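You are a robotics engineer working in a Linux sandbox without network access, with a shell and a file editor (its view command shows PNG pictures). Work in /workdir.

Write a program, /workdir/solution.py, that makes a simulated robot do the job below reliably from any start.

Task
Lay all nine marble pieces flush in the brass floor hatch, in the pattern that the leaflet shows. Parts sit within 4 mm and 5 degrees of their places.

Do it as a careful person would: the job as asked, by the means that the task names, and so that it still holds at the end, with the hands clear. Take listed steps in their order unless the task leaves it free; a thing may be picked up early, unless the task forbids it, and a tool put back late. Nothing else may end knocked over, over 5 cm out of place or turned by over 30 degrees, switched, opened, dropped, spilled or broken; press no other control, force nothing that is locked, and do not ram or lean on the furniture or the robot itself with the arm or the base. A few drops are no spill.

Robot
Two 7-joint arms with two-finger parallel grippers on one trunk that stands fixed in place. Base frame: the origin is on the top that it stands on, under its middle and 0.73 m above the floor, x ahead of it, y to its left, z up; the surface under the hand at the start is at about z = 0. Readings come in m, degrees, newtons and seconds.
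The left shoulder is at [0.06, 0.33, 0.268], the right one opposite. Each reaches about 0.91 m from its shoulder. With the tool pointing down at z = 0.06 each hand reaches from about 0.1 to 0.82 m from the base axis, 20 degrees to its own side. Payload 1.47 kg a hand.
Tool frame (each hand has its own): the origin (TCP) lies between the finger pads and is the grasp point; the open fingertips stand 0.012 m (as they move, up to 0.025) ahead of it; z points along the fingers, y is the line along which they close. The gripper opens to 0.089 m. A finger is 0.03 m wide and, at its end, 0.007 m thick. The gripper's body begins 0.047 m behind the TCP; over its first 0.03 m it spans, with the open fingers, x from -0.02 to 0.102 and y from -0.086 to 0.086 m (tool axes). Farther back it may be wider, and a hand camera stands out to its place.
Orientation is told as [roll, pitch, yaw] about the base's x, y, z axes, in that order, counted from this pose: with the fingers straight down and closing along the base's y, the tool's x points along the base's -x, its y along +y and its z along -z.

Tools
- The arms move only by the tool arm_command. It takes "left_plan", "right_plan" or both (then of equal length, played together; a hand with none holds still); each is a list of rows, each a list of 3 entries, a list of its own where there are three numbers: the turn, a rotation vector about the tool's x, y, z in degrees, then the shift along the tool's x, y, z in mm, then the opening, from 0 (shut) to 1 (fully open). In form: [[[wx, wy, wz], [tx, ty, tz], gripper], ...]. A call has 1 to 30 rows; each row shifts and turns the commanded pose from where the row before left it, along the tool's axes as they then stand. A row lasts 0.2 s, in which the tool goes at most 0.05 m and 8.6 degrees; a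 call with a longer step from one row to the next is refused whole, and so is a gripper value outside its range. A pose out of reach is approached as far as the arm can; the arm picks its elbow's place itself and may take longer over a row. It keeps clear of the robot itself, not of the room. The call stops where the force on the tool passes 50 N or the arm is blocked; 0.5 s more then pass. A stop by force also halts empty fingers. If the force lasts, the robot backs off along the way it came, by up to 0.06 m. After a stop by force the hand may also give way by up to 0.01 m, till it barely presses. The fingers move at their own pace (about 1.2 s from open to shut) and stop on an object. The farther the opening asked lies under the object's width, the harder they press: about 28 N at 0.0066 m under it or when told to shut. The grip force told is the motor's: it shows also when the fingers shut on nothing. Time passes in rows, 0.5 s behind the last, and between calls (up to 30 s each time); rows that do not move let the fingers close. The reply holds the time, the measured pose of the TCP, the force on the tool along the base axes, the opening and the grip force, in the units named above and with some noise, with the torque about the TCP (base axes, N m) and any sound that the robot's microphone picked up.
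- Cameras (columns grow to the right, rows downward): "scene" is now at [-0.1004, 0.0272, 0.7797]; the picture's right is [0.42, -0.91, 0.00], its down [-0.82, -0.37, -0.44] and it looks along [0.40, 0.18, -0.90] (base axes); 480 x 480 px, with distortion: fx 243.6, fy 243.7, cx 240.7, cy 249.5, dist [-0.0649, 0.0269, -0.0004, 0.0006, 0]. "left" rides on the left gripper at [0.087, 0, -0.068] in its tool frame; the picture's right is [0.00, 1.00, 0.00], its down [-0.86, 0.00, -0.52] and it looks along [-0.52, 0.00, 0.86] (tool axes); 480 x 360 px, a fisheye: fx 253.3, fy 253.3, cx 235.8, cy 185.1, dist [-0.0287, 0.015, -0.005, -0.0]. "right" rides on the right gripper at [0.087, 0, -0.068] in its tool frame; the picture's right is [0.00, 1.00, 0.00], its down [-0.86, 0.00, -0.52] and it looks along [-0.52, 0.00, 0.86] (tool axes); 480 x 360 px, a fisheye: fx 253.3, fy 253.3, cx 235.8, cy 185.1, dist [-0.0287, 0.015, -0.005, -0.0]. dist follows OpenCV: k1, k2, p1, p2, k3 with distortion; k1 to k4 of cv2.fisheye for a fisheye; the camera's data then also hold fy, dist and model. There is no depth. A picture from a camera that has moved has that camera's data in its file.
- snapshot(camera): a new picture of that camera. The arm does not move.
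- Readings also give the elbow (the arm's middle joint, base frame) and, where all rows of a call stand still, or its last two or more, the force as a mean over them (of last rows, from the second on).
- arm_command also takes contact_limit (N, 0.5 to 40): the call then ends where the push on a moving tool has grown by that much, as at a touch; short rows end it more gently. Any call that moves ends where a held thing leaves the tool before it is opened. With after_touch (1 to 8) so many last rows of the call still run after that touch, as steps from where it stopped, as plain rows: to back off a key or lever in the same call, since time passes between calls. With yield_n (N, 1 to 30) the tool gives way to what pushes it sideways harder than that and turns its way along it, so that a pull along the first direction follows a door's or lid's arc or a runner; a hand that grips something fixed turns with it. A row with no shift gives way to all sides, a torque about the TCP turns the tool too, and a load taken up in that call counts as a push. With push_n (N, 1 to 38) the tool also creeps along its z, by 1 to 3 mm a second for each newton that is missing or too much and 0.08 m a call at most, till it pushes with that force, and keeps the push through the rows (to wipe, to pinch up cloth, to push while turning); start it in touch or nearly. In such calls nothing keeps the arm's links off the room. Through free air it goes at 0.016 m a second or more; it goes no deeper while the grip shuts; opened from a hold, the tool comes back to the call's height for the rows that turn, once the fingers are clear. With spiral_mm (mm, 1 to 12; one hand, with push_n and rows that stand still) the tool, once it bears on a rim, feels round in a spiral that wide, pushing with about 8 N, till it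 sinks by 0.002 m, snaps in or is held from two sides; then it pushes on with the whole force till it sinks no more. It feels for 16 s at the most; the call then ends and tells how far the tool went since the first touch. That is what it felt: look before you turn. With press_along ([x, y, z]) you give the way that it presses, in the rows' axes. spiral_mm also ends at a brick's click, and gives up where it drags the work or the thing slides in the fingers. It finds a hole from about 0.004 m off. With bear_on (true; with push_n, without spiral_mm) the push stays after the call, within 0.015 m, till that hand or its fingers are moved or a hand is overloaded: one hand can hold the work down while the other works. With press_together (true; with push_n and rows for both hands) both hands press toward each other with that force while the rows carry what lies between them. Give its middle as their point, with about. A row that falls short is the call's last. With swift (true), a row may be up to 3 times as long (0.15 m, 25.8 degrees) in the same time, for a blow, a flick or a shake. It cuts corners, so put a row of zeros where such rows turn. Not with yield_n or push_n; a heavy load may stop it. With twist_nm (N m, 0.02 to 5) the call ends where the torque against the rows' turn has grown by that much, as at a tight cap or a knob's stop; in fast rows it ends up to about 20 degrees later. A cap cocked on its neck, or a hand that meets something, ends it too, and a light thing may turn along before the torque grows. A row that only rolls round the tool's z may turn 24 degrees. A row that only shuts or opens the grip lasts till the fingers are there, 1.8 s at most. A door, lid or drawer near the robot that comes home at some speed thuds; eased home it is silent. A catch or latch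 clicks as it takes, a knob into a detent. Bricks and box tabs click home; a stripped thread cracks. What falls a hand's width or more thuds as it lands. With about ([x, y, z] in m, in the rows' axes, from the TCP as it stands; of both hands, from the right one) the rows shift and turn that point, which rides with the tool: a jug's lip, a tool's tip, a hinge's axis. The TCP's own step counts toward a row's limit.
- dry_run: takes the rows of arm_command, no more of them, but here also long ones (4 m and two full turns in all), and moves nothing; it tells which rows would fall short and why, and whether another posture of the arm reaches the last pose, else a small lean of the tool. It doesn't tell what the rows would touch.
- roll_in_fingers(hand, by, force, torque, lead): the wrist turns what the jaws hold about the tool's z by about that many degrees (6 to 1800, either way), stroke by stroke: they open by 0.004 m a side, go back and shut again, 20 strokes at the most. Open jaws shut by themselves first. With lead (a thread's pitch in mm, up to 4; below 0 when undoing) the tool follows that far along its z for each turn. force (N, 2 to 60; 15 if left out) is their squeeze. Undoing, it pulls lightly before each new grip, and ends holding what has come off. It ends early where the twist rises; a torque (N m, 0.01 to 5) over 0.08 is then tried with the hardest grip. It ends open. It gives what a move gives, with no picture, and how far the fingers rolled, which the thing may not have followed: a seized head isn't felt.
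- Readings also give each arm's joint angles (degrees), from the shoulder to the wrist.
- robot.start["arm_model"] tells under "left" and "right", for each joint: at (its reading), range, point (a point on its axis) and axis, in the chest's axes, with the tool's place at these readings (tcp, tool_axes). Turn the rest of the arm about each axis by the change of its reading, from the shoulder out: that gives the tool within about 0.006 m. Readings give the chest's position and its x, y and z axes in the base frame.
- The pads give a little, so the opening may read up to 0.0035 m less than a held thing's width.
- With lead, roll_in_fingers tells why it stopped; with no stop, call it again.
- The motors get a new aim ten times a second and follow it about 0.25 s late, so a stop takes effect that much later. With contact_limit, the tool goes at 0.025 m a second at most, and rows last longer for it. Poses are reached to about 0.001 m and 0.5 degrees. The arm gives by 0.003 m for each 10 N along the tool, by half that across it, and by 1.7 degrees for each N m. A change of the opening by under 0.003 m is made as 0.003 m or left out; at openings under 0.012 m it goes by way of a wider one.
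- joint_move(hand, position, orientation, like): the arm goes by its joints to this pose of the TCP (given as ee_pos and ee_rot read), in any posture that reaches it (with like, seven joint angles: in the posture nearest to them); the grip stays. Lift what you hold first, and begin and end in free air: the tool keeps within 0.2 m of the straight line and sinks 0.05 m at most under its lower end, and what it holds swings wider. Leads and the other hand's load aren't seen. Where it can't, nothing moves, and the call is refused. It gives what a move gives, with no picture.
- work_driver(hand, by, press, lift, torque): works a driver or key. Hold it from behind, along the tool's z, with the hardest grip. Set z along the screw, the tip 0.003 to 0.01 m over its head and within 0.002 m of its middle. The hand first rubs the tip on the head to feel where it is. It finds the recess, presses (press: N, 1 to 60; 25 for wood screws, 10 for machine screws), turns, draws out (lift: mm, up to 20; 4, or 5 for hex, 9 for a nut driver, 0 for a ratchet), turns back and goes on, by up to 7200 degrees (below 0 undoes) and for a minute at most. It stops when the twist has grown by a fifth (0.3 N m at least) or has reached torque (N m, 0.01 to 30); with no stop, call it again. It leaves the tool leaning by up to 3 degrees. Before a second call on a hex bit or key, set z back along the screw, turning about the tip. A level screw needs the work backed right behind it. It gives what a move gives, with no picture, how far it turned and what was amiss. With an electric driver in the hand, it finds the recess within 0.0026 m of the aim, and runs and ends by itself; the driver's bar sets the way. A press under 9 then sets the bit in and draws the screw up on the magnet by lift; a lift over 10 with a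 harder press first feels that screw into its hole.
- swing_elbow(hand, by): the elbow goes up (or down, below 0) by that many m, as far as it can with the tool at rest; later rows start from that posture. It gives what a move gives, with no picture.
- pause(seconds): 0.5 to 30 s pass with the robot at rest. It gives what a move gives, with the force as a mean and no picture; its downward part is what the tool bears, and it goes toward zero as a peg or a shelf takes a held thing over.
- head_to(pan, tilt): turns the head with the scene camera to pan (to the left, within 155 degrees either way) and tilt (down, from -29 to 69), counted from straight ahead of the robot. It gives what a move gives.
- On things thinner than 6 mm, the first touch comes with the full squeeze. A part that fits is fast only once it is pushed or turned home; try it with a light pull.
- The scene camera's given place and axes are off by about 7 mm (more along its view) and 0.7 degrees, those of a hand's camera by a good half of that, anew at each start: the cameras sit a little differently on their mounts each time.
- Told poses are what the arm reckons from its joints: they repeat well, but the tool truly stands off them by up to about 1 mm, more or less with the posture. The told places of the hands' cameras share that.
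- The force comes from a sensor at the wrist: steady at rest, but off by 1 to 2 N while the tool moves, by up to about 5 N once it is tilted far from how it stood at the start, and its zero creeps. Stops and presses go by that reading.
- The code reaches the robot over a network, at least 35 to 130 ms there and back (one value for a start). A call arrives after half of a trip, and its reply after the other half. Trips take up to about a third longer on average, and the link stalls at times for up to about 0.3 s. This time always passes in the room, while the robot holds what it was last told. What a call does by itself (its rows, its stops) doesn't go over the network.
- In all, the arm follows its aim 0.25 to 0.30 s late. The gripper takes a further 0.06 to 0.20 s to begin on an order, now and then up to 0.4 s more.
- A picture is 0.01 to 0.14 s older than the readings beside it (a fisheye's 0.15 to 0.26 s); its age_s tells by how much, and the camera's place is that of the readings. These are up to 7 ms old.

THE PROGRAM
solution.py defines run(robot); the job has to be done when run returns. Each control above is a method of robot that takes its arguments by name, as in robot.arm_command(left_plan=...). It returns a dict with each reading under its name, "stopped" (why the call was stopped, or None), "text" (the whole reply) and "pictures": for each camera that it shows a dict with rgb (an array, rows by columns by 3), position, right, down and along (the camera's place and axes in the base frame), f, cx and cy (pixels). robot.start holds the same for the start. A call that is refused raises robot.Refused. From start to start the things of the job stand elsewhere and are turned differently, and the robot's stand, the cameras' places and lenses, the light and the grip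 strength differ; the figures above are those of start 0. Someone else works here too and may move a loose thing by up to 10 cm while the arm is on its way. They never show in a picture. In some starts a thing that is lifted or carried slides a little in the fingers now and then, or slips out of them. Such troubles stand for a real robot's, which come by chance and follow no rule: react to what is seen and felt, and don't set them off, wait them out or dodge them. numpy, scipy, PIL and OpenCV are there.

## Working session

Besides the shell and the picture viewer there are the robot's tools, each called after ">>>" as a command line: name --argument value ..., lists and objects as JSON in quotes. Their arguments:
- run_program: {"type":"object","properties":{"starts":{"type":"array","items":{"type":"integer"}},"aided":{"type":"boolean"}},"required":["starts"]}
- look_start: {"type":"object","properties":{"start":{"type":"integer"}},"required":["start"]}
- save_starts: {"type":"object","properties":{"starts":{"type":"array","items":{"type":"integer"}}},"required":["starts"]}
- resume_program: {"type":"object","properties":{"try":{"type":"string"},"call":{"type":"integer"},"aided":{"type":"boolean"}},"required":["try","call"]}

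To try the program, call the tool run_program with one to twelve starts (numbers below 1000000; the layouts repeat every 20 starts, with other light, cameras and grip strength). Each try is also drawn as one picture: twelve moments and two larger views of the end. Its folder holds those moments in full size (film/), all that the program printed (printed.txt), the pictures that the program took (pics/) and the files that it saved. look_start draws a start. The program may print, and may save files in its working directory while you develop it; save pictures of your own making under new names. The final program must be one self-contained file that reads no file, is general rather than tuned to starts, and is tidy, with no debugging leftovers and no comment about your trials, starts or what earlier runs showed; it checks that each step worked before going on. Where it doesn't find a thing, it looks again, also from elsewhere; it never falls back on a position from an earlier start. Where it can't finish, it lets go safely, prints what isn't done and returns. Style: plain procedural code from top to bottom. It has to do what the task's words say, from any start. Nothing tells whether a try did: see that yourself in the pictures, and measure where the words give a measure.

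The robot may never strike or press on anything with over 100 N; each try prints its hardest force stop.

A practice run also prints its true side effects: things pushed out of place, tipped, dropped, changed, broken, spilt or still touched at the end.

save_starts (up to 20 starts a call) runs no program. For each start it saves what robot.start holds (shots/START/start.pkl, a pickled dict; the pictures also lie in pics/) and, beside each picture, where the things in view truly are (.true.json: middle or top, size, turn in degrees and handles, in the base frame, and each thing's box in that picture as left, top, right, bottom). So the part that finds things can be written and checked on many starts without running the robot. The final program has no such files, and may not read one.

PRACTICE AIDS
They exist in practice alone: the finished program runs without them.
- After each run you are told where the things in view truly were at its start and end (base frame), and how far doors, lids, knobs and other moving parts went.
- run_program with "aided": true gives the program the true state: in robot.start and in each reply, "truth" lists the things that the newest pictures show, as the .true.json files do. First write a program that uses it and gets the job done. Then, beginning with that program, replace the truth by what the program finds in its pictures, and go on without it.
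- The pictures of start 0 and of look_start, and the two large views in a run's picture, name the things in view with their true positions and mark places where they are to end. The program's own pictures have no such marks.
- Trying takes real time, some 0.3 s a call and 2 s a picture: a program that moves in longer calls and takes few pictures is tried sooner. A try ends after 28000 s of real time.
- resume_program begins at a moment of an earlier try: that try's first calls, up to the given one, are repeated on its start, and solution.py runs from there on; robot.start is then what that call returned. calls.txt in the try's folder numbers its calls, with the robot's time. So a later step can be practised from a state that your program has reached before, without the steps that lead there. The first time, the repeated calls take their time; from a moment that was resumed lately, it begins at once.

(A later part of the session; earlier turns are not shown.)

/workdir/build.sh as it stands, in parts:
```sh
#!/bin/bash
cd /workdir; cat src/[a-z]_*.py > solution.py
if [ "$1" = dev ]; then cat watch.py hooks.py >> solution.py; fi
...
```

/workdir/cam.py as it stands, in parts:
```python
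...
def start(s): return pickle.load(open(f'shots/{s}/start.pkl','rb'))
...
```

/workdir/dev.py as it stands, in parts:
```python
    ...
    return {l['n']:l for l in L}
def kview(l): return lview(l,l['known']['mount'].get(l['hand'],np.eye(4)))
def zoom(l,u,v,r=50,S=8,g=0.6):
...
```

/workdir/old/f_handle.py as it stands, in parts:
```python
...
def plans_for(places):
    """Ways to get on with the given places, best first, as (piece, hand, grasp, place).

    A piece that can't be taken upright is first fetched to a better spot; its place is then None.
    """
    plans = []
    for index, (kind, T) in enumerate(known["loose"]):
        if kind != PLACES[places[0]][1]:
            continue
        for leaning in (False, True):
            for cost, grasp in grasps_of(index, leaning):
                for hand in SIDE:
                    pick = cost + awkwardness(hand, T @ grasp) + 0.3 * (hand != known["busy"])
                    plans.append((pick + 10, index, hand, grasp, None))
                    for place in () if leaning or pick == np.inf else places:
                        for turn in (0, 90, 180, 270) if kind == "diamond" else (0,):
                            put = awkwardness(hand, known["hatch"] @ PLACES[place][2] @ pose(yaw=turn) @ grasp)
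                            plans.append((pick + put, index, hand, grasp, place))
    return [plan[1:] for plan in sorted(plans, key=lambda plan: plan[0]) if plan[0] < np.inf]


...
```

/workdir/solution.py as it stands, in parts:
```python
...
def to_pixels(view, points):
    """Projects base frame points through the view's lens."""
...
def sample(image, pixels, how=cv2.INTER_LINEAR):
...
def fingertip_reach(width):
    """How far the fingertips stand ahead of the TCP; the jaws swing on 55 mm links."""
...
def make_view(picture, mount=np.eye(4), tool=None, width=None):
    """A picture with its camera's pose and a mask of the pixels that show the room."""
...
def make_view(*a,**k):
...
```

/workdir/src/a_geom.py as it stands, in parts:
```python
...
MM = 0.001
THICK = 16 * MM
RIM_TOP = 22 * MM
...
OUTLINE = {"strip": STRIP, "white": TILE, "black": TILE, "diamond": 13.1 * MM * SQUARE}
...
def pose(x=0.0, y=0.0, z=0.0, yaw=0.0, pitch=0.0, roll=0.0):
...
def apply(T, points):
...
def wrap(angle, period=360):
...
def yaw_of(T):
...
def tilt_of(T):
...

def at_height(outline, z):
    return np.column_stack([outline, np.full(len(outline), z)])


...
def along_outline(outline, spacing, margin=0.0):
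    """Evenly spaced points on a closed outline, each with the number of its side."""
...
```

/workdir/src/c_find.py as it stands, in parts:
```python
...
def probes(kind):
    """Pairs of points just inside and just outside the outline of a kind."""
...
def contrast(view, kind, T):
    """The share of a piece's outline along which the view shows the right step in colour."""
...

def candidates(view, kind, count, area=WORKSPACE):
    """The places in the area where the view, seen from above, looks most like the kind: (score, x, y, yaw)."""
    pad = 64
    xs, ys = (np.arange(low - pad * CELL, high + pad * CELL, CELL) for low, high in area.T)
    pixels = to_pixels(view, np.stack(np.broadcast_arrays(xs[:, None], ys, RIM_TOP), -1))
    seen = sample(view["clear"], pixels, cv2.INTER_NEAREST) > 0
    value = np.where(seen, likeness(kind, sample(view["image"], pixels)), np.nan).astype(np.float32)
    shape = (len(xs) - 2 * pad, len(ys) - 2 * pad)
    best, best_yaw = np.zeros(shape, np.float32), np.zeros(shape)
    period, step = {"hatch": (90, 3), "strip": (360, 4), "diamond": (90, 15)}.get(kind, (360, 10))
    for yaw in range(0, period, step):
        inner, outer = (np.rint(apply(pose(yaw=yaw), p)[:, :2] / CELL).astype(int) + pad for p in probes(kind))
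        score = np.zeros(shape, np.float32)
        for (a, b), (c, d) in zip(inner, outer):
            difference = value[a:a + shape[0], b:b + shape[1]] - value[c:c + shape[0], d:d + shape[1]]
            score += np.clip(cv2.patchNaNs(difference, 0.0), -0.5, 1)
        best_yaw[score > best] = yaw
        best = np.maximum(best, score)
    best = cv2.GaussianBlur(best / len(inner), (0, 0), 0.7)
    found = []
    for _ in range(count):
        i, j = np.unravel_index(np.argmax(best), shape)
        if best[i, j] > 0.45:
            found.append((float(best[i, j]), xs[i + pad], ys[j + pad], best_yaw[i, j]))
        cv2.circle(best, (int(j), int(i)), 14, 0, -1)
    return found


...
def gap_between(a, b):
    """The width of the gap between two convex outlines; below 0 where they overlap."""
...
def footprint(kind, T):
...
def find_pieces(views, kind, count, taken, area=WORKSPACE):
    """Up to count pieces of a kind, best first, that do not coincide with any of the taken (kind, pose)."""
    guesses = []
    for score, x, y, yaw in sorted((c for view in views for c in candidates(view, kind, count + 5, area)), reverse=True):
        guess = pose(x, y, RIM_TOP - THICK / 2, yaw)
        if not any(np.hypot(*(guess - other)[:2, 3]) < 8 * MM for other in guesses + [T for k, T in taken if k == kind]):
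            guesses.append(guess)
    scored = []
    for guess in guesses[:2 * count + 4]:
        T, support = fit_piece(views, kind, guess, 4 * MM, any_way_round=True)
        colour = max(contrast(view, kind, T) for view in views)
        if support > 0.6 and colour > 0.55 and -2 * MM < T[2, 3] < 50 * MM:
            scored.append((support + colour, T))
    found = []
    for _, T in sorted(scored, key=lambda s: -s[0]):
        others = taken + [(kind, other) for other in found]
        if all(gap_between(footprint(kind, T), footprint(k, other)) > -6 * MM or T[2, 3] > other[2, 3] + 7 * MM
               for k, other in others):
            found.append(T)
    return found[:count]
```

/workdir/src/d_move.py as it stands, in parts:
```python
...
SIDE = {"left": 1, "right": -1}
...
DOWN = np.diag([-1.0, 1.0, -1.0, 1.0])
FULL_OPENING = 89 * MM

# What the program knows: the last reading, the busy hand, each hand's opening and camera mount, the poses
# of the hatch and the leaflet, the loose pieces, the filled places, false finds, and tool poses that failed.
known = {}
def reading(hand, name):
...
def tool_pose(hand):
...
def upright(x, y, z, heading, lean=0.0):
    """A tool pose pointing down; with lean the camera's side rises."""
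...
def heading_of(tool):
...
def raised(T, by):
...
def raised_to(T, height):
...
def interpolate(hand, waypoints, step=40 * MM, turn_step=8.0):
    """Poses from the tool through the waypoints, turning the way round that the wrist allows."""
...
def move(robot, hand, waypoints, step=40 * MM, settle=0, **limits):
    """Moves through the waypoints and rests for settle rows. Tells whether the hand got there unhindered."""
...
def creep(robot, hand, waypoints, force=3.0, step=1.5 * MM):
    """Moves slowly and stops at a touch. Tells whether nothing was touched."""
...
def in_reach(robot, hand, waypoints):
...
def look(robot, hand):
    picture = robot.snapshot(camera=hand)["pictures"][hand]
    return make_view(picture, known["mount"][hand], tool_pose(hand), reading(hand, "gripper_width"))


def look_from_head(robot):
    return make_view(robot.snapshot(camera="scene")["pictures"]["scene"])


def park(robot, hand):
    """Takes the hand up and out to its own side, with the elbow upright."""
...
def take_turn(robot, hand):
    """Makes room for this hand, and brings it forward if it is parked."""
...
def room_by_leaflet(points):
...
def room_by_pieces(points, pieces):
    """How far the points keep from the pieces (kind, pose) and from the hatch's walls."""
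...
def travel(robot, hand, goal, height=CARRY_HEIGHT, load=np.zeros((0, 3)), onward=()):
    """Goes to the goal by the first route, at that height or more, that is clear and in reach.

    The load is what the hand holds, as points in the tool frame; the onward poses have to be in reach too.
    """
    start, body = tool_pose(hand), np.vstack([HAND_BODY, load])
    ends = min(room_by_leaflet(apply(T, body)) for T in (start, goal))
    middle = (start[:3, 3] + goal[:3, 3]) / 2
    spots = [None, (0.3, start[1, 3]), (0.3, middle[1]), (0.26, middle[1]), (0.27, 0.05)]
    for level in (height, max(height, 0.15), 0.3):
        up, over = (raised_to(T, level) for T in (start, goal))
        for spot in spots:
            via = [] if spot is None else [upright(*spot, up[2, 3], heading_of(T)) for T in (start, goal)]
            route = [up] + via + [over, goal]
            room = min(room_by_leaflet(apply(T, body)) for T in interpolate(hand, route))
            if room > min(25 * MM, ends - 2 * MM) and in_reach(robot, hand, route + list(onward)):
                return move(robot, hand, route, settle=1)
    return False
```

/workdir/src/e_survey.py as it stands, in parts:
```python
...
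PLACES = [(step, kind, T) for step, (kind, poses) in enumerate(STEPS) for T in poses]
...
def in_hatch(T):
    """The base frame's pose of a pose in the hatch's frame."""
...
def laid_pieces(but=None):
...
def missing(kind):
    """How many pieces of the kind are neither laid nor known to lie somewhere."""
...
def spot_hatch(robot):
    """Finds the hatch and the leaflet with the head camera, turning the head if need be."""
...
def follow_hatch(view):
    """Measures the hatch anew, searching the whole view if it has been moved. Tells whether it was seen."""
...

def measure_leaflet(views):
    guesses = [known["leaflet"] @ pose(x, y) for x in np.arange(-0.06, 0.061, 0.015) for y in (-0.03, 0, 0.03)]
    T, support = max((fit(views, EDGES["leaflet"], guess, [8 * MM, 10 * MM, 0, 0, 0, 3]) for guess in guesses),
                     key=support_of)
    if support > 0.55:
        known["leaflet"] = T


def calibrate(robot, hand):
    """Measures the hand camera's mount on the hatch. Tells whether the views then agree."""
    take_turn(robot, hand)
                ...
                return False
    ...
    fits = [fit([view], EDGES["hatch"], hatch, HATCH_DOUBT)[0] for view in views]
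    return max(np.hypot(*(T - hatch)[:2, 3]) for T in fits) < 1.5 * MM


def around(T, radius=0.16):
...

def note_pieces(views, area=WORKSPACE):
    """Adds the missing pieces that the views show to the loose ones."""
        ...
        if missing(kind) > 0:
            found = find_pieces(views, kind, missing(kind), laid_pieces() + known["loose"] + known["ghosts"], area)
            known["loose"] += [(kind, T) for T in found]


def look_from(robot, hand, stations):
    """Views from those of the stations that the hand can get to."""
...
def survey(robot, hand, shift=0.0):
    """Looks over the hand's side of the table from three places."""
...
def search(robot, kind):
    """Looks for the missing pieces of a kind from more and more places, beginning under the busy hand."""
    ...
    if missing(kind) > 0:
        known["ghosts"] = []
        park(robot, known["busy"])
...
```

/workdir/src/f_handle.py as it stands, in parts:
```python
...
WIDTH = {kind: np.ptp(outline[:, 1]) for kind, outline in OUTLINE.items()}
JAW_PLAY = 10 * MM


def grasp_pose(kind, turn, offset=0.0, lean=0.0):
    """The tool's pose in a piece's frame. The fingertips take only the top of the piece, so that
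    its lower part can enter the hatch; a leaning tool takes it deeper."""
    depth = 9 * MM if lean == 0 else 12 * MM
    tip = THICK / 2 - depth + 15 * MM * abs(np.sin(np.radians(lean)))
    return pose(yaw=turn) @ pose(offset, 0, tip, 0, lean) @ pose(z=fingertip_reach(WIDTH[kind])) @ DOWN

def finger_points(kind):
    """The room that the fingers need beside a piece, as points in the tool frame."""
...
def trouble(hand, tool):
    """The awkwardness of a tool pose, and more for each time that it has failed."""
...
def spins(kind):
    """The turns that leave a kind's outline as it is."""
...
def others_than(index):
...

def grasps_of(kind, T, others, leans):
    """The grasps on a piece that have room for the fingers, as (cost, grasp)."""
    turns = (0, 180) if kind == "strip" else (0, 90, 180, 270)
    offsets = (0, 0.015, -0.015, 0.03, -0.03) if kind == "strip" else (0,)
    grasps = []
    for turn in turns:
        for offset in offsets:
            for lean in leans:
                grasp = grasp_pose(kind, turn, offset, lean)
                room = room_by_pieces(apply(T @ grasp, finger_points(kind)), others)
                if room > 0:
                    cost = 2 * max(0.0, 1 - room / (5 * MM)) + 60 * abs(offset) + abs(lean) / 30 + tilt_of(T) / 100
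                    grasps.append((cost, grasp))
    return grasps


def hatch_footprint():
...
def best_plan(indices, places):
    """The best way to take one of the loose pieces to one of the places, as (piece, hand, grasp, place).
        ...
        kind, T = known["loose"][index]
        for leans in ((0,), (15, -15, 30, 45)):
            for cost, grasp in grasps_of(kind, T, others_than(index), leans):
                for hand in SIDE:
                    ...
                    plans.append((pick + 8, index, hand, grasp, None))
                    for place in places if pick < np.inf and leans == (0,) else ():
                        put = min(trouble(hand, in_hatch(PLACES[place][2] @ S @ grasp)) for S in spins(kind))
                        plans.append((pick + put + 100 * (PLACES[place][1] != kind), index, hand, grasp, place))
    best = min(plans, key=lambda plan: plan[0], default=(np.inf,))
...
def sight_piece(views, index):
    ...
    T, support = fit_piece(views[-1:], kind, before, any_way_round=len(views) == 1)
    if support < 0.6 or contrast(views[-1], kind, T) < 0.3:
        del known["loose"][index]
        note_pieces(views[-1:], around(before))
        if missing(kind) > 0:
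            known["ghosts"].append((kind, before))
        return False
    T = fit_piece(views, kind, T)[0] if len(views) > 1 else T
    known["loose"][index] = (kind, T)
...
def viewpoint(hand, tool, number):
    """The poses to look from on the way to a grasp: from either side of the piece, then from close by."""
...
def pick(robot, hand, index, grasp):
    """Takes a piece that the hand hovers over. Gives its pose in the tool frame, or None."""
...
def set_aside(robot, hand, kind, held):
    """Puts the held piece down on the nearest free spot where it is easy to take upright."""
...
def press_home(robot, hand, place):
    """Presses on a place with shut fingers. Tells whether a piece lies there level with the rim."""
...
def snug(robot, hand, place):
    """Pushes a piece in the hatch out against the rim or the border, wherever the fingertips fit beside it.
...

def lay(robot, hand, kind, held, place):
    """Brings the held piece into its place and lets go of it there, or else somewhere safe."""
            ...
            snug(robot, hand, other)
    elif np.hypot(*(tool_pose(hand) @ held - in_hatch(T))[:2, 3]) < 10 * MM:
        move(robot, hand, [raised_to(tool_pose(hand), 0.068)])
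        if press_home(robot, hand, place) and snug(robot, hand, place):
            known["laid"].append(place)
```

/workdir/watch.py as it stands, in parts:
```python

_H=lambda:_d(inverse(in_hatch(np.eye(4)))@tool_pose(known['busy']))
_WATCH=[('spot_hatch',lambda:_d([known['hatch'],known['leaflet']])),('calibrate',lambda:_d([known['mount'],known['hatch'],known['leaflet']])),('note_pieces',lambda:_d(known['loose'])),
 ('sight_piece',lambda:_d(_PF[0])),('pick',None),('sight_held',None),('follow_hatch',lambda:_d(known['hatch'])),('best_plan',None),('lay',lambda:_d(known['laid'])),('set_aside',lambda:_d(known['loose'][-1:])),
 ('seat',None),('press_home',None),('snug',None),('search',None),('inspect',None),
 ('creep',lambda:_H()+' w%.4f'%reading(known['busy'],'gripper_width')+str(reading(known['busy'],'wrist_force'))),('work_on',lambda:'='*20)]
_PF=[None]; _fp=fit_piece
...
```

```bash
cd /workdir; python3 - <<'E'
def sub(p,a,b):
    s=open(p).read(); assert a in s,(p,a); open(p,'w').write(s.replace(a,b))
sub('src/c_find.py','''def candidates(view''','''def shade(view, kind, T):
    """The typical tone of a piece's top, or None where little of it is in view."""
    points = np.vstack([probes(kind)[0] * scale for scale in (0.4, 0.8)]) + [0, 0, THICK / 2]
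    pixels = to_pixels(view, apply(T, points))[:, None]
    seen = sample(view["clear"], pixels, cv2.INTER_NEAREST)[:, 0] > 0
    return np.median(np.sqrt(sample(view["image"], pixels)[seen, 0] + 10), 0) if seen.mean() > 0.3 else None


def has_colour(view, kind, T):
    """Whether the view shows the kind's colour at that pose: amber is redder than brass, the tiles are grey."""
    tone = shade(view, kind, T)
    if tone is None:
        return False
    if kind in ("strip", "diamond"):
        return tone[0] / tone[1] > view["brass"] + 0.045
    pale = tone.mean() > 0.85 * np.sqrt(np.median(view["image"][view["clear"] > 0]) + 10)
    return np.ptp(tone) < 2.4 and pale == (kind == "white")


def candidates(view''')
sub('src/c_find.py','colour = max(contrast(view, kind, T) for view in views)','colour = max(contrast(view, kind, T) * has_colour(view, kind, T) for view in views)')
sub('src/d_move.py','''    return make_view(picture, known["mount"][hand], tool_pose(hand), reading(hand, "gripper_width"))
''','''    view = make_view(picture, known["mount"][hand], tool_pose(hand), reading(hand, "gripper_width"))
    return dict(view, brass=known["brass"][hand])
''')
sub('src/d_move.py','''    return make_view(robot.snapshot(camera="scene")["pictures"]["scene"])
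''','''    return dict(make_view(robot.snapshot(camera="scene")["pictures"]["scene"]), brass=BRASS_REDNESS)
''')
sub('src/d_move.py','''FULL_OPENING = 89 * MM
''','''FULL_OPENING = 89 * MM
BRASS_REDNESS = 1.13
''')
sub('src/d_move.py','''# What the program knows: the last reading, the busy hand, each hand's opening and camera mount, the poses
# of the hatch and the leaflet, the loose pieces, the filled places, false finds, and tool poses that failed.''',
'''# What the program knows: the last reading and the busy hand; each hand's opening, its camera's mount and how red
# brass looks to it; the poses of the hatch and the leaflet; the loose pieces and the filled places;
# finds that a closer look did not bear out, and tool poses that failed.''')
sub('src/d_move.py','''    for level in (height, max(height, 0.15), 0.3):
        up, over = (raised_to(T, level) for T in (start, goal))
        for spot in spots:
            via = [] if spot is None else [upright(*spot, up[2, 3], heading_of(T)) for T in (start, goal)]
            route = [up] + via + [over, goal]
            room = min(room_by_leaflet(apply(T, body)) for T in interpolate(hand, route))
            if room > min(25 * MM, ends - 2 * MM) and in_reach(robot, hand, route + list(onward)):
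                return move(robot, hand, route, settle=1)
    return False''','''    for level in (height, max(height, 0.15), 0.3):
        up, over = (raised_to(T, level) for T in (start, goal))
        routes = [[up, over, goal]]
        routes += [[up] + [upright(*spot, up[2, 3], heading_of(T)) for T in (start, goal)] + [over, goal] for spot in spots]
        clear = [route for route in routes if min(room_by_leaflet(apply(T, body)) for T in interpolate(hand, route))
                 > min(25 * MM, ends - 2 * MM)]
        for route in clear[:1] + clear[1:][-1:]:
            if in_reach(robot, hand, route + list(onward)):
                return move(robot, hand, route, settle=1)
    return False''')
sub('src/d_move.py','spots = [None, (0.3, start[1, 3]), (0.3, middle[1]), (0.26, middle[1]), (0.27, 0.05)]','spots = [(0.3, start[1, 3]), (0.26, middle[1]), (0.27, 0.05), (0.3, middle[1])]')
sub('src/e_survey.py','''    measure_leaflet(views)
''','''    measure_leaflet(views)
    floor = shade(views[0], "white", in_hatch(pose(z=-THICK / 2)))
    known["brass"][hand] = BRASS_REDNESS if floor is None else floor[0] / floor[1]
''')
sub('src/e_survey.py','''def note_pieces(views''','''def apart(a, b):
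    """The distance between two poses, seen from above."""
    return np.hypot(*(a - b)[:2, 3])


def false_finds():
    """The finds that a closer look has twice not borne out."""
    return [(kind, T) for i, (kind, T) in enumerate(known["doubted"])
            if any(k == kind and apart(T, other) < 15 * MM for k, other in known["doubted"][:i])]


def note_pieces(views''')
sub('src/e_survey.py','known["loose"] + known["ghosts"], area','known["loose"] + false_finds(), area')
sub('src/e_survey.py','known["ghosts"] = []','known["doubted"] = []')
sub('src/e_survey.py','max(np.hypot(*(T - hatch)[:2, 3]) for T in fits)','max(apart(T, hatch) for T in fits)')
s=open('src/e_survey.py').read()
a='''def apart(a, b):
    """The distance between two poses, seen from above."""
    return np.hypot(*(a - b)[:2, 3])


'''
open('src/e_survey.py','w').write(s.replace(a,''))
sub('src/a_geom.py','def at_height(',a+'def at_height(')
sub('src/c_find.py','np.hypot(*(guess - other)[:2, 3])','apart(guess, other)')
sub('src/f_handle.py','''    if support < 0.6 or contrast(views[-1], kind, T) < 0.3:
        del known["loose"][index]
        note_pieces(views[-1:], around(before))
        if missing(kind) > 0:
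            known["ghosts"].append((kind, before))
        return False
''','''    if support < 0.55 or sum(not has_colour(view, kind, T) for view in views) > 1:
        known["doubted"].append(known["loose"].pop(index))
        note_pieces(views[-1:], around(before))
        return False
''')
sub('src/f_handle.py','''def grasp_pose(kind, turn, offset=0.0, lean=0.0):
    """The tool's pose in a piece's frame. The fingertips take only the top of the piece, so that
    its lower part can enter the hatch; a leaning tool takes it deeper."""
    depth = 9 * MM if lean == 0 else 12 * MM
''','''def grasp_pose(kind, turn, offset=0.0, lean=0.0, depth=GRIP_DEPTH):
    """The tool's pose in a piece's frame, with the fingertips that deep below the piece's top."""
''')
sub('src/f_handle.py','''JAW_PLAY = 10 * MM
''','''JAW_PLAY = 10 * MM
# The fingertips take only the top of a piece, so that its lower part can enter the hatch.
GRIP_DEPTH = 9 * MM
# Leans of the tool and depths of the grip: for cramped spots, and for pieces that lie half sunk between others.
OTHER_GRIPS = [(lean, 12 * MM) for lean in (15, -15, 30, 45)] + [(0, 5 * MM)]
''')
sub('src/f_handle.py','''def grasps_of(kind, T, others, leans):
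    """The grasps on a piece that have room for the fingers, as (cost, grasp)."""
    turns = (0, 180) if kind == "strip" else (0, 90, 180, 270)
    offsets = (0, 0.015, -0.015, 0.03, -0.03) if kind == "strip" else (0,)
    grasps = []
    for turn in turns:
        for offset in offsets:
            for lean in leans:
                grasp = grasp_pose(kind, turn, offset, lean)
                room = room_by_pieces(apply(T @ grasp, finger_points(kind)), others)
                if room > 0:
                    cost = 2 * max(0.0, 1 - room / (5 * MM)) + 60 * abs(offset) + abs(lean) / 30 + tilt_of(T) / 100
                    grasps.append((cost, grasp))
    return grasps
''','''def turns_of(kind):
    return (0, 180) if kind == "strip" else (0, 90, 180, 270)


def grasps_of(kind, T, others, grips):
    """The grasps on a piece that have room for the fingers, as (cost, grasp)."""
    offsets = {"strip": (0, 0.015, -0.015, 0.03, -0.03), "diamond": (0,)}.get(kind, (0, 0.012, -0.012))
    grasps = []
    for turn in turns_of(kind):
        for offset in offsets:
            for lean, depth in grips:
                grasp = grasp_pose(kind, turn, offset, lean, depth)
                room = room_by_pieces(apply(T @ grasp, finger_points(kind)), others)
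                if room > 0:
                    cost = 2 * max(0.0, 1 - room / (5 * MM)) + 80 * abs(offset) + abs(lean) / 30 + 3 * (depth < GRIP_DEPTH)
                    grasps.append((cost + tilt_of(T) / 100, grasp))
    return grasps
''')
sub('src/f_handle.py','''        for leans in ((0,), (15, -15, 30, 45)):
            for cost, grasp in grasps_of(kind, T, others_than(index), leans):''','''        for grips, targets in (([(0, GRIP_DEPTH)], [p for p in places if PLACES[p][1] == kind]), (OTHER_GRIPS, [])):
            for cost, grasp in grasps_of(kind, T, others_than(index), grips):''')
sub('src/f_handle.py','for place in places if pick < np.inf and leans == (0,) else ():','for place in targets if pick < np.inf else ():')
sub('src/f_handle.py','pick + put + 100 * (PLACES[place][1] != kind), index','pick + put, index')
sub('src/f_handle.py','''    elif np.hypot(*(tool_pose(hand) @ held - in_hatch(T))[:2, 3]) < 10 * MM:
        move(robot, hand, [raised_to(tool_pose(hand), 0.068)])
        if press_home(robot, hand, place) and snug(robot, hand, place):
            known["laid"].append(place)
''','''    elif apart(tool_pose(hand) @ held, in_hatch(T)) < 10 * MM:
        make_flush(robot, hand, place)


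# ---------------------------------------------------------------- pieces that went astray

def lies_at(kind, T, place):
    """Whether a loose piece lies in a place, or is about to drop into it."""
    _, wanted, goal = PLACES[place]
    turn = min(abs(wrap(yaw_of(in_hatch(goal @ S)) - yaw_of(T))) for S in spins(wanted))
    return kind == wanted and apart(T, in_hatch(goal)) < 9 * MM and turn < 10 and T[2, 3] < RIM_TOP + 3 * MM


def touch_pose(T):
    """The handiest way to set shut fingertips on a piece's middle, as (hand, tool pose)."""
    x, y, z = apply(T, np.array([0.0, 0.0, THICK / 2]))
    ways = [(hand, upright(x, y, z + fingertip_reach(0.0), yaw_of(T) + turn)) for hand in SIDE for turn in (0, 180)]
    return min(ways, key=lambda way: trouble(*way))


def hover_over(robot, T):
    """Brings shut fingertips over a piece. Gives the hand and the tool's pose at the touch, or None twice."""
    hand, tool = touch_pose(T)
    take_turn(robot, hand)
    known["opening"][hand] = 0.0
    arrived = travel(robot, hand, raised(tool, 25 * MM), 0.1, onward=[tool])
    known["failed"].append((hand, tool))
    return (hand, tool) if arrived else (None, None)


def drag_clear(robot, index):
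    """Drags a piece that leaves no room for the fingers by its top, to where it leaves more."""
    others = others_than(index)
    kind, T = known["loose"].pop(index)
    waist = at_height(along_outline(OUTLINE[kind], 8 * MM)[0], 0.0)

    def gain(shift):
        moved = pose(*shift) @ T
        fingers = max(room_by_pieces(apply(moved @ grasp_pose(kind, turn), finger_points(kind)), others)
                      for turn in turns_of(kind))
        way = min(room_by_pieces(apply(pose(*(shift * share)) @ T, waist), others) for share in (0.5, 1))
        return min(fingers, 5 * MM) + 3 * min(way, 0.0) - 0.1 * np.linalg.norm(shift)

    shifts = [length * np.array([np.cos(a), np.sin(a)])
              for length in (0.008, 0.016, 0.024, 0.035) for a in np.radians(yaw_of(known["hatch"]) + np.arange(0, 360, 22.5))]
    shift = max(shifts, key=gain)
    hand, tool = hover_over(robot, T)
    if hand is None:
        return
    if creep(robot, hand, [raised(tool, -5 * MM)], 3, 2 * MM):
        known["doubted"] += [(kind, T)] * 2
    else:
        pressed = raised(tool_pose(hand), -2 * MM)
        move(robot, hand, [pressed], settle=1)
        move(robot, hand, [pose(*(1.25 * shift)) @ pressed], 3 * MM, contact_limit=15)
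    move(robot, hand, [raised(tool_pose(hand), 30 * MM)])
''')
sub('src/f_handle.py','''def lay(robot''','''def make_flush(robot, hand, place):
    """Presses the piece under the hand home and pushes it outward; where both work, its place counts as filled."""
    move(robot, hand, [raised_to(tool_pose(hand), RIM_TOP + THICK + 30 * MM)])
    if press_home(robot, hand, place) and snug(robot, hand, place):
        known["laid"].append(place)


def lay(robot''')
E
cat > src/g_job.py <<'E'


# ---------------------------------------------------------------- the job

def get_ready(robot):
    """Finds the hatch, sets up both hand cameras and looks for the pieces. Tells whether the hatch was found."""
    for hand in SIDE:
        park(robot, hand)
    if not spot_hatch(robot):
        return False
    for hand in ("right", "left"):
        for _ in range(3):
            if calibrate(robot, hand):
                break
            park(robot, hand)
            spot_hatch(robot)
        survey(robot, hand)
    return True


def empty_places():
    return [place for place in range(len(PLACES)) if place not in known["laid"]]


def carry_out(robot, index, hand, grasp, place):
    kind, T = known["loose"][index]
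    take_turn(robot, hand)
    known["opening"][hand] = WIDTH[kind] + JAW_PLAY
    if not travel(robot, hand, viewpoint(hand, T @ grasp, 0), 0.11, onward=[T @ grasp]):
        known["failed"].append((hand, T @ grasp))
        park(robot, hand)
        return
    held = pick(robot, hand, index, grasp)
    if held is None:
        known["failed"].append((hand, T @ grasp))
    elif place is None:
        set_aside(robot, hand, kind, held)
    else:
        lay(robot, hand, kind, held, place)


def advance(robot):
    """One try at the leaflet's earliest unfinished step. Pieces that lie in the hatch's way come first."""
    step, kind, _ = PLACES[empty_places()[0]]
    places = [place for place in empty_places() if PLACES[place][0] == step]
    if missing(kind) > 0:
        search(robot, kind)
    astray = [i for i, (k, T) in enumerate(known["loose"]) if gap_between(footprint(k, T), hatch_footprint()) < -3 * MM]
    for index in astray:
        for place in empty_places():
            if lies_at(*known["loose"][index], place) and known["pressed"].count(place) < 2:
                known["pressed"].append(place)
                hand, _ = hover_over(robot, known["loose"].pop(index)[1])
                if hand is not None:
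                    make_flush(robot, hand, place)
                return
    wanted = astray or [i for i, (k, _) in enumerate(known["loose"]) if k == kind]
    plan = best_plan(wanted, places)
    if plan is not None:
        carry_out(robot, *plan)
    elif wanted:
        drag_clear(robot, wanted[0])


def inspect(robot):
    """Looks at the hatch from two sides and takes places that show the wrong colour for empty again."""
    hand = known["busy"]
    x, y, _ = known["hatch"][:3, 3]
    views = look_from(robot, hand, [upright(x, y, 0.13, SIDE[hand] * heading) for heading in (135, 90, 45)])
    if any(follow_hatch(view) for view in views[::-1]):
        known["laid"] = [place for place, (kind, T) in zip(known["laid"], laid_pieces())
                         if any(has_colour(view, kind, T) for view in views)]


def run(robot):
    known.update(reading=robot.start, busy="left", hatch=None, leaflet=None,
                 loose=[], laid=[], doubted=[], failed=[], pressed=[],
                 opening={hand: FULL_OPENING for hand in SIDE}, mount={hand: np.eye(4) for hand in SIDE},
                 brass={hand: BRASS_REDNESS for hand in SIDE})
    if get_ready(robot):
        for _ in range(24):
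            advance(robot)
            if not empty_places():
                inspect(robot)
            if not empty_places():
                break
    for hand in SIDE:
        park(robot, hand)
E
sed -i "s/('work_on',/('drag_clear',None),('advance',/; s/('inspect',None)/('inspect',lambda:_d(known['laid']))/" watch.py
sed -i "s/def kview(l): return lview(l,l\['known'\]\['mount'\].get(l\['hand'\],np.eye(4)))/def kview(l): return dict(lview(l,l['known']['mount'].get(l['hand'],np.eye(4))),brass=l['known'].get('brass',{}).get(l['hand'],1.13))/" dev.py
./build.sh dev; python3 t7.py | head -3
cat > lint.py <<'E'
import ast,builtins,sys
src=open('solution.py').read(); t=ast.parse(src)
top=set(dir(builtins))
for n in t.body:
    if isinstance(n,(ast.FunctionDef,ast.ClassDef)): top.add(n.name)
    else:
        for m in ast.walk(n):
            if isinstance(m,ast.Name) and isinstance(m.ctx,ast.Store): top.add(m.id)
            if isinstance(m,ast.alias): top.add((m.asname or m.name).split('.')[0])
used=set()
for n in t.body:
    loc={m.id for m in ast.walk(n) if isinstance(m,ast.Name) and isinstance(m.ctx,ast.Store)}|{m.arg for m in ast.walk(n) if isinstance(m,ast.arg)}|{m.name for m in ast.walk(n) if isinstance(m,(ast.FunctionDef,ast.ExceptHandler))}
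    for m in ast.walk(n):
        if isinstance(m,ast.Name) and isinstance(m.ctx,ast.Load):
            used.add(m.id)
            if m.id not in top|loc: print('undefined',m.id,m.lineno)
print('unused',[x for x in top-set(dir(builtins))-used if not x.startswith('_')])
print('long',[i+1 for i,l in enumerate(src.split('\n')) if len(l)>120 and i<src[:src.find('_H=lambda')].count('\n')])
E
python3 lint.py
```

```text
1426 solution.py
unused []
long [319, 418, 475, 724, 925, 1253]Traceback (most recent call last):
  File "/workdir/t7.py", line 8, in <module>
    while next_places():
          ^^^^^^^^^^^
NameError: name 'next_places' is not defined. Did you mean: 'empty_places'?
```

>>> run_program --starts '[3,8,13,19]' --aided true

```text
start 3: the program ran to its end; ended at 493 s after 373 calls; force stops 0; side effects: none; picture: runs/015_start3/film.png
truly, at the start (base frame, m): floor hatch middle [0.339, 0.179, 0.011], turned -86.0 degrees; amber border strip middle [0.224, 0.418, 0.016], turned -76.0 degrees; white marble tile middle [0.283, 0.041, 0.016], turned -142.0 degrees; amber border strip middle [0.287, 0.38, 0.016], turned 90.0 degrees; black marble tile middle [0.346, -0.155, 0.016], turned 17.0 degrees; amber border strip middle [0.343, 0.38, 0.016], turned -90.0 degrees; white marble tile middle [0.414, -0.005, 0.014], turned 93.0 degrees; amber border strip middle [0.399, 0.38, 0.016], turned -90.0 degrees; black marble tile middle [0.134, -0.136, 0.008], turned 49.0 degrees; amber diamond middle [0.305, -0.055, 0.016], turned -90.0 degrees; leaflet middle [0.579, 0.173, 0.133], turned -85.0 degrees; blue parts board middle [0.305, -0.055, 0.004], turned -90.0 degrees; blue parts board middle [0.315, 0.38, 0.004], turned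 -90.0 degrees
truly, at the end (base frame, m): floor hatch middle [0.339, 0.179, 0.011], turned -86.0 degrees; amber border strip middle [0.344, 0.116, 0.014], turned 4.0 degrees; white marble tile middle [0.311, 0.203, 0.014], turned 94.0 degrees; amber border strip middle [0.276, 0.175, 0.014], turned -86.0 degrees; black marble tile middle [0.361, 0.206, 0.014], turned 3.0 degrees; amber border strip middle [0.402, 0.184, 0.014], turned 94.0 degrees; white marble tile middle [0.367, 0.155, 0.014], turned -86.0 degrees; amber border strip middle [0.335, 0.242, 0.014], turned -176.0 degrees; black marble tile middle [0.315, 0.151, 0.014], turned -176.0 degrees; amber diamond middle [0.34, 0.177, 0.014], turned -42.0 degrees; yellow napkin middle [0.287, 0.792, 0.023], its own corners [[0.274, 0.802, 0.007], [0.323, 0.727, 0.005], [0.292, 0.756, 0.046], [0.3, 0.844, 0.005]], 15% lying open; blue parts board middle [0.315, 0.38, 0.004], turned -90.0 degrees; white linen tub middle [0.3, 0.795, 0.015], turned -90.0 degrees

start 8: the program ran to its end; ended at 666 s after 486 calls; force stops 1, the hardest at 123 N; side effects: none; picture: runs/015_start8/film.png
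truly, at the start (base frame, m): floor hatch middle [0.269, 0.119, 0.011], turned 176.0 degrees; amber border strip middle [0.181, 0.33, 0.016], turned -90.0 degrees; white marble tile middle [0.209, -0.023, 0.016], turned 125.0 degrees; amber border strip middle [0.237, 0.33, 0.016], turned 90.0 degrees; black marble tile middle [0.348, -0.146, 0.016], turned -142.0 degrees; amber border strip middle [0.293, 0.33, 0.016], turned -90.0 degrees; white marble tile middle [0.361, -0.019, 0.015], turned -113.0 degrees; amber border strip middle [0.349, 0.33, 0.016], turned -90.0 degrees; black marble tile middle [0.166, -0.152, 0.016], turned -63.0 degrees; amber diamond middle [0.255, -0.105, 0.016], turned -90.0 degrees; leaflet middle [0.522, 0.165, 0.133], turned -90.0 degrees; blue parts board middle [0.265, 0.33, 0.004], turned -90.0 degrees; blue parts board middle [0.255, -0.105, 0.004], turned -90.0 degrees
truly, at the end (base frame, m): floor hatch middle [0.269, 0.119, 0.011], turned 176.0 degrees; amber border strip middle [0.275, 0.181, 0.014], turned 176.0 degrees; white marble tile middle [0.209, -0.023, 0.016], turned 125.0 degrees; amber border strip middle [0.269, 0.224, 0.008], turned 180.0 degrees; black marble tile middle [0.348, -0.146, 0.016], turned -142.0 degrees; amber border strip middle [0.207, 0.123, 0.014], turned -94.0 degrees; white marble tile middle [0.361, -0.019, 0.015], turned -113.0 degrees; amber border strip middle [0.332, 0.114, 0.014], turned 86.0 degrees; black marble tile middle [0.166, -0.152, 0.016], turned -63.0 degrees; amber diamond middle [0.255, -0.105, 0.016], turned -90.0 degrees; yellow napkin middle [0.237, 0.742, 0.023], its own corners [[0.224, 0.752, 0.007], [0.273, 0.677, 0.005], [0.242, 0.706, 0.046], [0.25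, 0.794, 0.005]], 15% lying open; white linen tub middle [0.25, 0.745, 0.015], turned -90.0 degrees; blue parts board middle [0.265, 0.332, 0.004], turned -90.0 degrees

start 13: the program ran to its end; ended at 639 s after 514 calls; force stops 0; side effects: none; picture: runs/015_start13/film.png
truly, at the start (base frame, m): floor hatch middle [0.331, 0.058, 0.011], turned -92.0 degrees; amber border strip middle [0.213, 0.26, 0.016], turned 54.0 degrees; white marble tile middle [0.227, -0.117, 0.016], turned -56.0 degrees; amber border strip middle [0.295, 0.292, 0.016], turned 85.0 degrees; black marble tile middle [0.365, -0.266, 0.016], turned 30.0 degrees; amber border strip middle [0.351, 0.287, 0.016], turned -95.0 degrees; white marble tile middle [0.401, -0.099, 0.016], turned -25.0 degrees; amber border strip middle [0.428, 0.333, 0.016], turned -104.0 degrees; black marble tile middle [0.217, -0.304, 0.008], turned -51.0 degrees; amber diamond middle [0.312, -0.163, 0.016], turned -98.0 degrees; leaflet middle [0.596, 0.067, 0.133], turned -91.0 degrees; blue parts board middle [0.312, -0.163, 0.004], turned -98.0 degrees; blue parts board middle [0.323, 0.289, 0.004], turned -95.0 degrees
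truly, at the end (base frame, m): floor hatch middle [0.331, 0.058, 0.011], turned -92.0 degrees; amber border strip middle [0.329, -0.005, 0.014], turned -2.0 degrees; white marble tile middle [0.356, 0.031, 0.014], turned -92.0 degrees; amber border strip middle [0.268, 0.06, 0.014], turned -92.0 degrees; black marble tile middle [0.304, 0.034, 0.014], turned 178.0 degrees; amber border strip middle [0.394, 0.055, 0.014], turned 88.0 degrees; white marble tile middle [0.306, 0.085, 0.014], turned 88.0 degrees; amber border strip middle [0.334, 0.121, 0.014], turned 178.0 degrees; black marble tile middle [0.358, 0.083, 0.014], turned -2.0 degrees; amber diamond middle [0.332, 0.059, 0.014], turned 133.0 degrees; yellow napkin middle [0.287, 0.692, 0.023], its own corners [[0.274, 0.702, 0.007], [0.323, 0.627, 0.005], [0.292, 0.656, 0.046], [0.3, 0.744, 0.005]], 15% lying open; white linen tub middle [0.3, 0.695, 0.015], turned -90.0 degrees

start 19: the program ran to its end; ended at 747 s after 552 calls; force stops 0; side effects: none; picture: runs/015_start19/film.png
truly, at the start (base frame, m): floor hatch middle [0.3, 0.165, 0.011], turned -90.0 degrees; amber border strip middle [0.198, 0.324, 0.015], turned 52.0 degrees; white marble tile middle [0.207, 0.029, 0.016], turned 38.0 degrees; amber border strip middle [0.287, 0.38, 0.016], turned 90.0 degrees; black marble tile middle [0.339, -0.141, 0.016], turned -72.0 degrees; amber border strip middle [0.343, 0.38, 0.016], turned -90.0 degrees; white marble tile middle [0.402, 0.006, 0.016], turned -44.0 degrees; amber border strip middle [0.399, 0.38, 0.016], turned -90.0 degrees; black marble tile middle [0.241, -0.146, 0.016], turned -113.0 degrees; amber diamond middle [0.292, 0.019, 0.016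], turned -85.0 degrees; leaflet middle [0.568, 0.193, 0.133], turned -89.0 degrees; blue parts board middle [0.305, -0.055, 0.004], turned -90.0 degrees; blue parts board middle [0.315, 0.38, 0.004], turned -90.0 degrees
truly, at the end (base frame, m): floor hatch middle [0.3, 0.165, 0.011], turned -90.0 degrees; amber border strip middle [0.3, 0.102, 0.014], turned 0.0 degrees; white marble tile middle [0.274, 0.19, 0.014], turned 90.0 degrees; amber border strip middle [0.363, 0.164, 0.014], turned 90.0 degrees; black marble tile middle [0.325, 0.191, 0.014], turned 0.0 degrees; amber border strip middle [0.237, 0.166, 0.014], turned -90.0 degrees; white marble tile middle [0.325, 0.139, 0.014], turned -90.0 degrees; amber border strip middle [0.301, 0.228, 0.014], turned 180.0 degrees; black marble tile middle [0.274, 0.139, 0.014], turned 180.0 degrees; amber diamond middle [0.299, 0.163, 0.014], turned -45.0 degrees; yellow napkin middle [0.287, 0.792, 0.023], its own corners [[0.274, 0.802, 0.007], [0.323, 0.727, 0.005], [0.292, 0.756, 0.046], [0.3, 0.844, 0.005]], 15% lying open; blue parts board middle [0.315, 0.38, 0.004], turned -90.0 degrees; white linen tub middle [0.3, 0.795, 0.015], turned -90.0 degrees
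```

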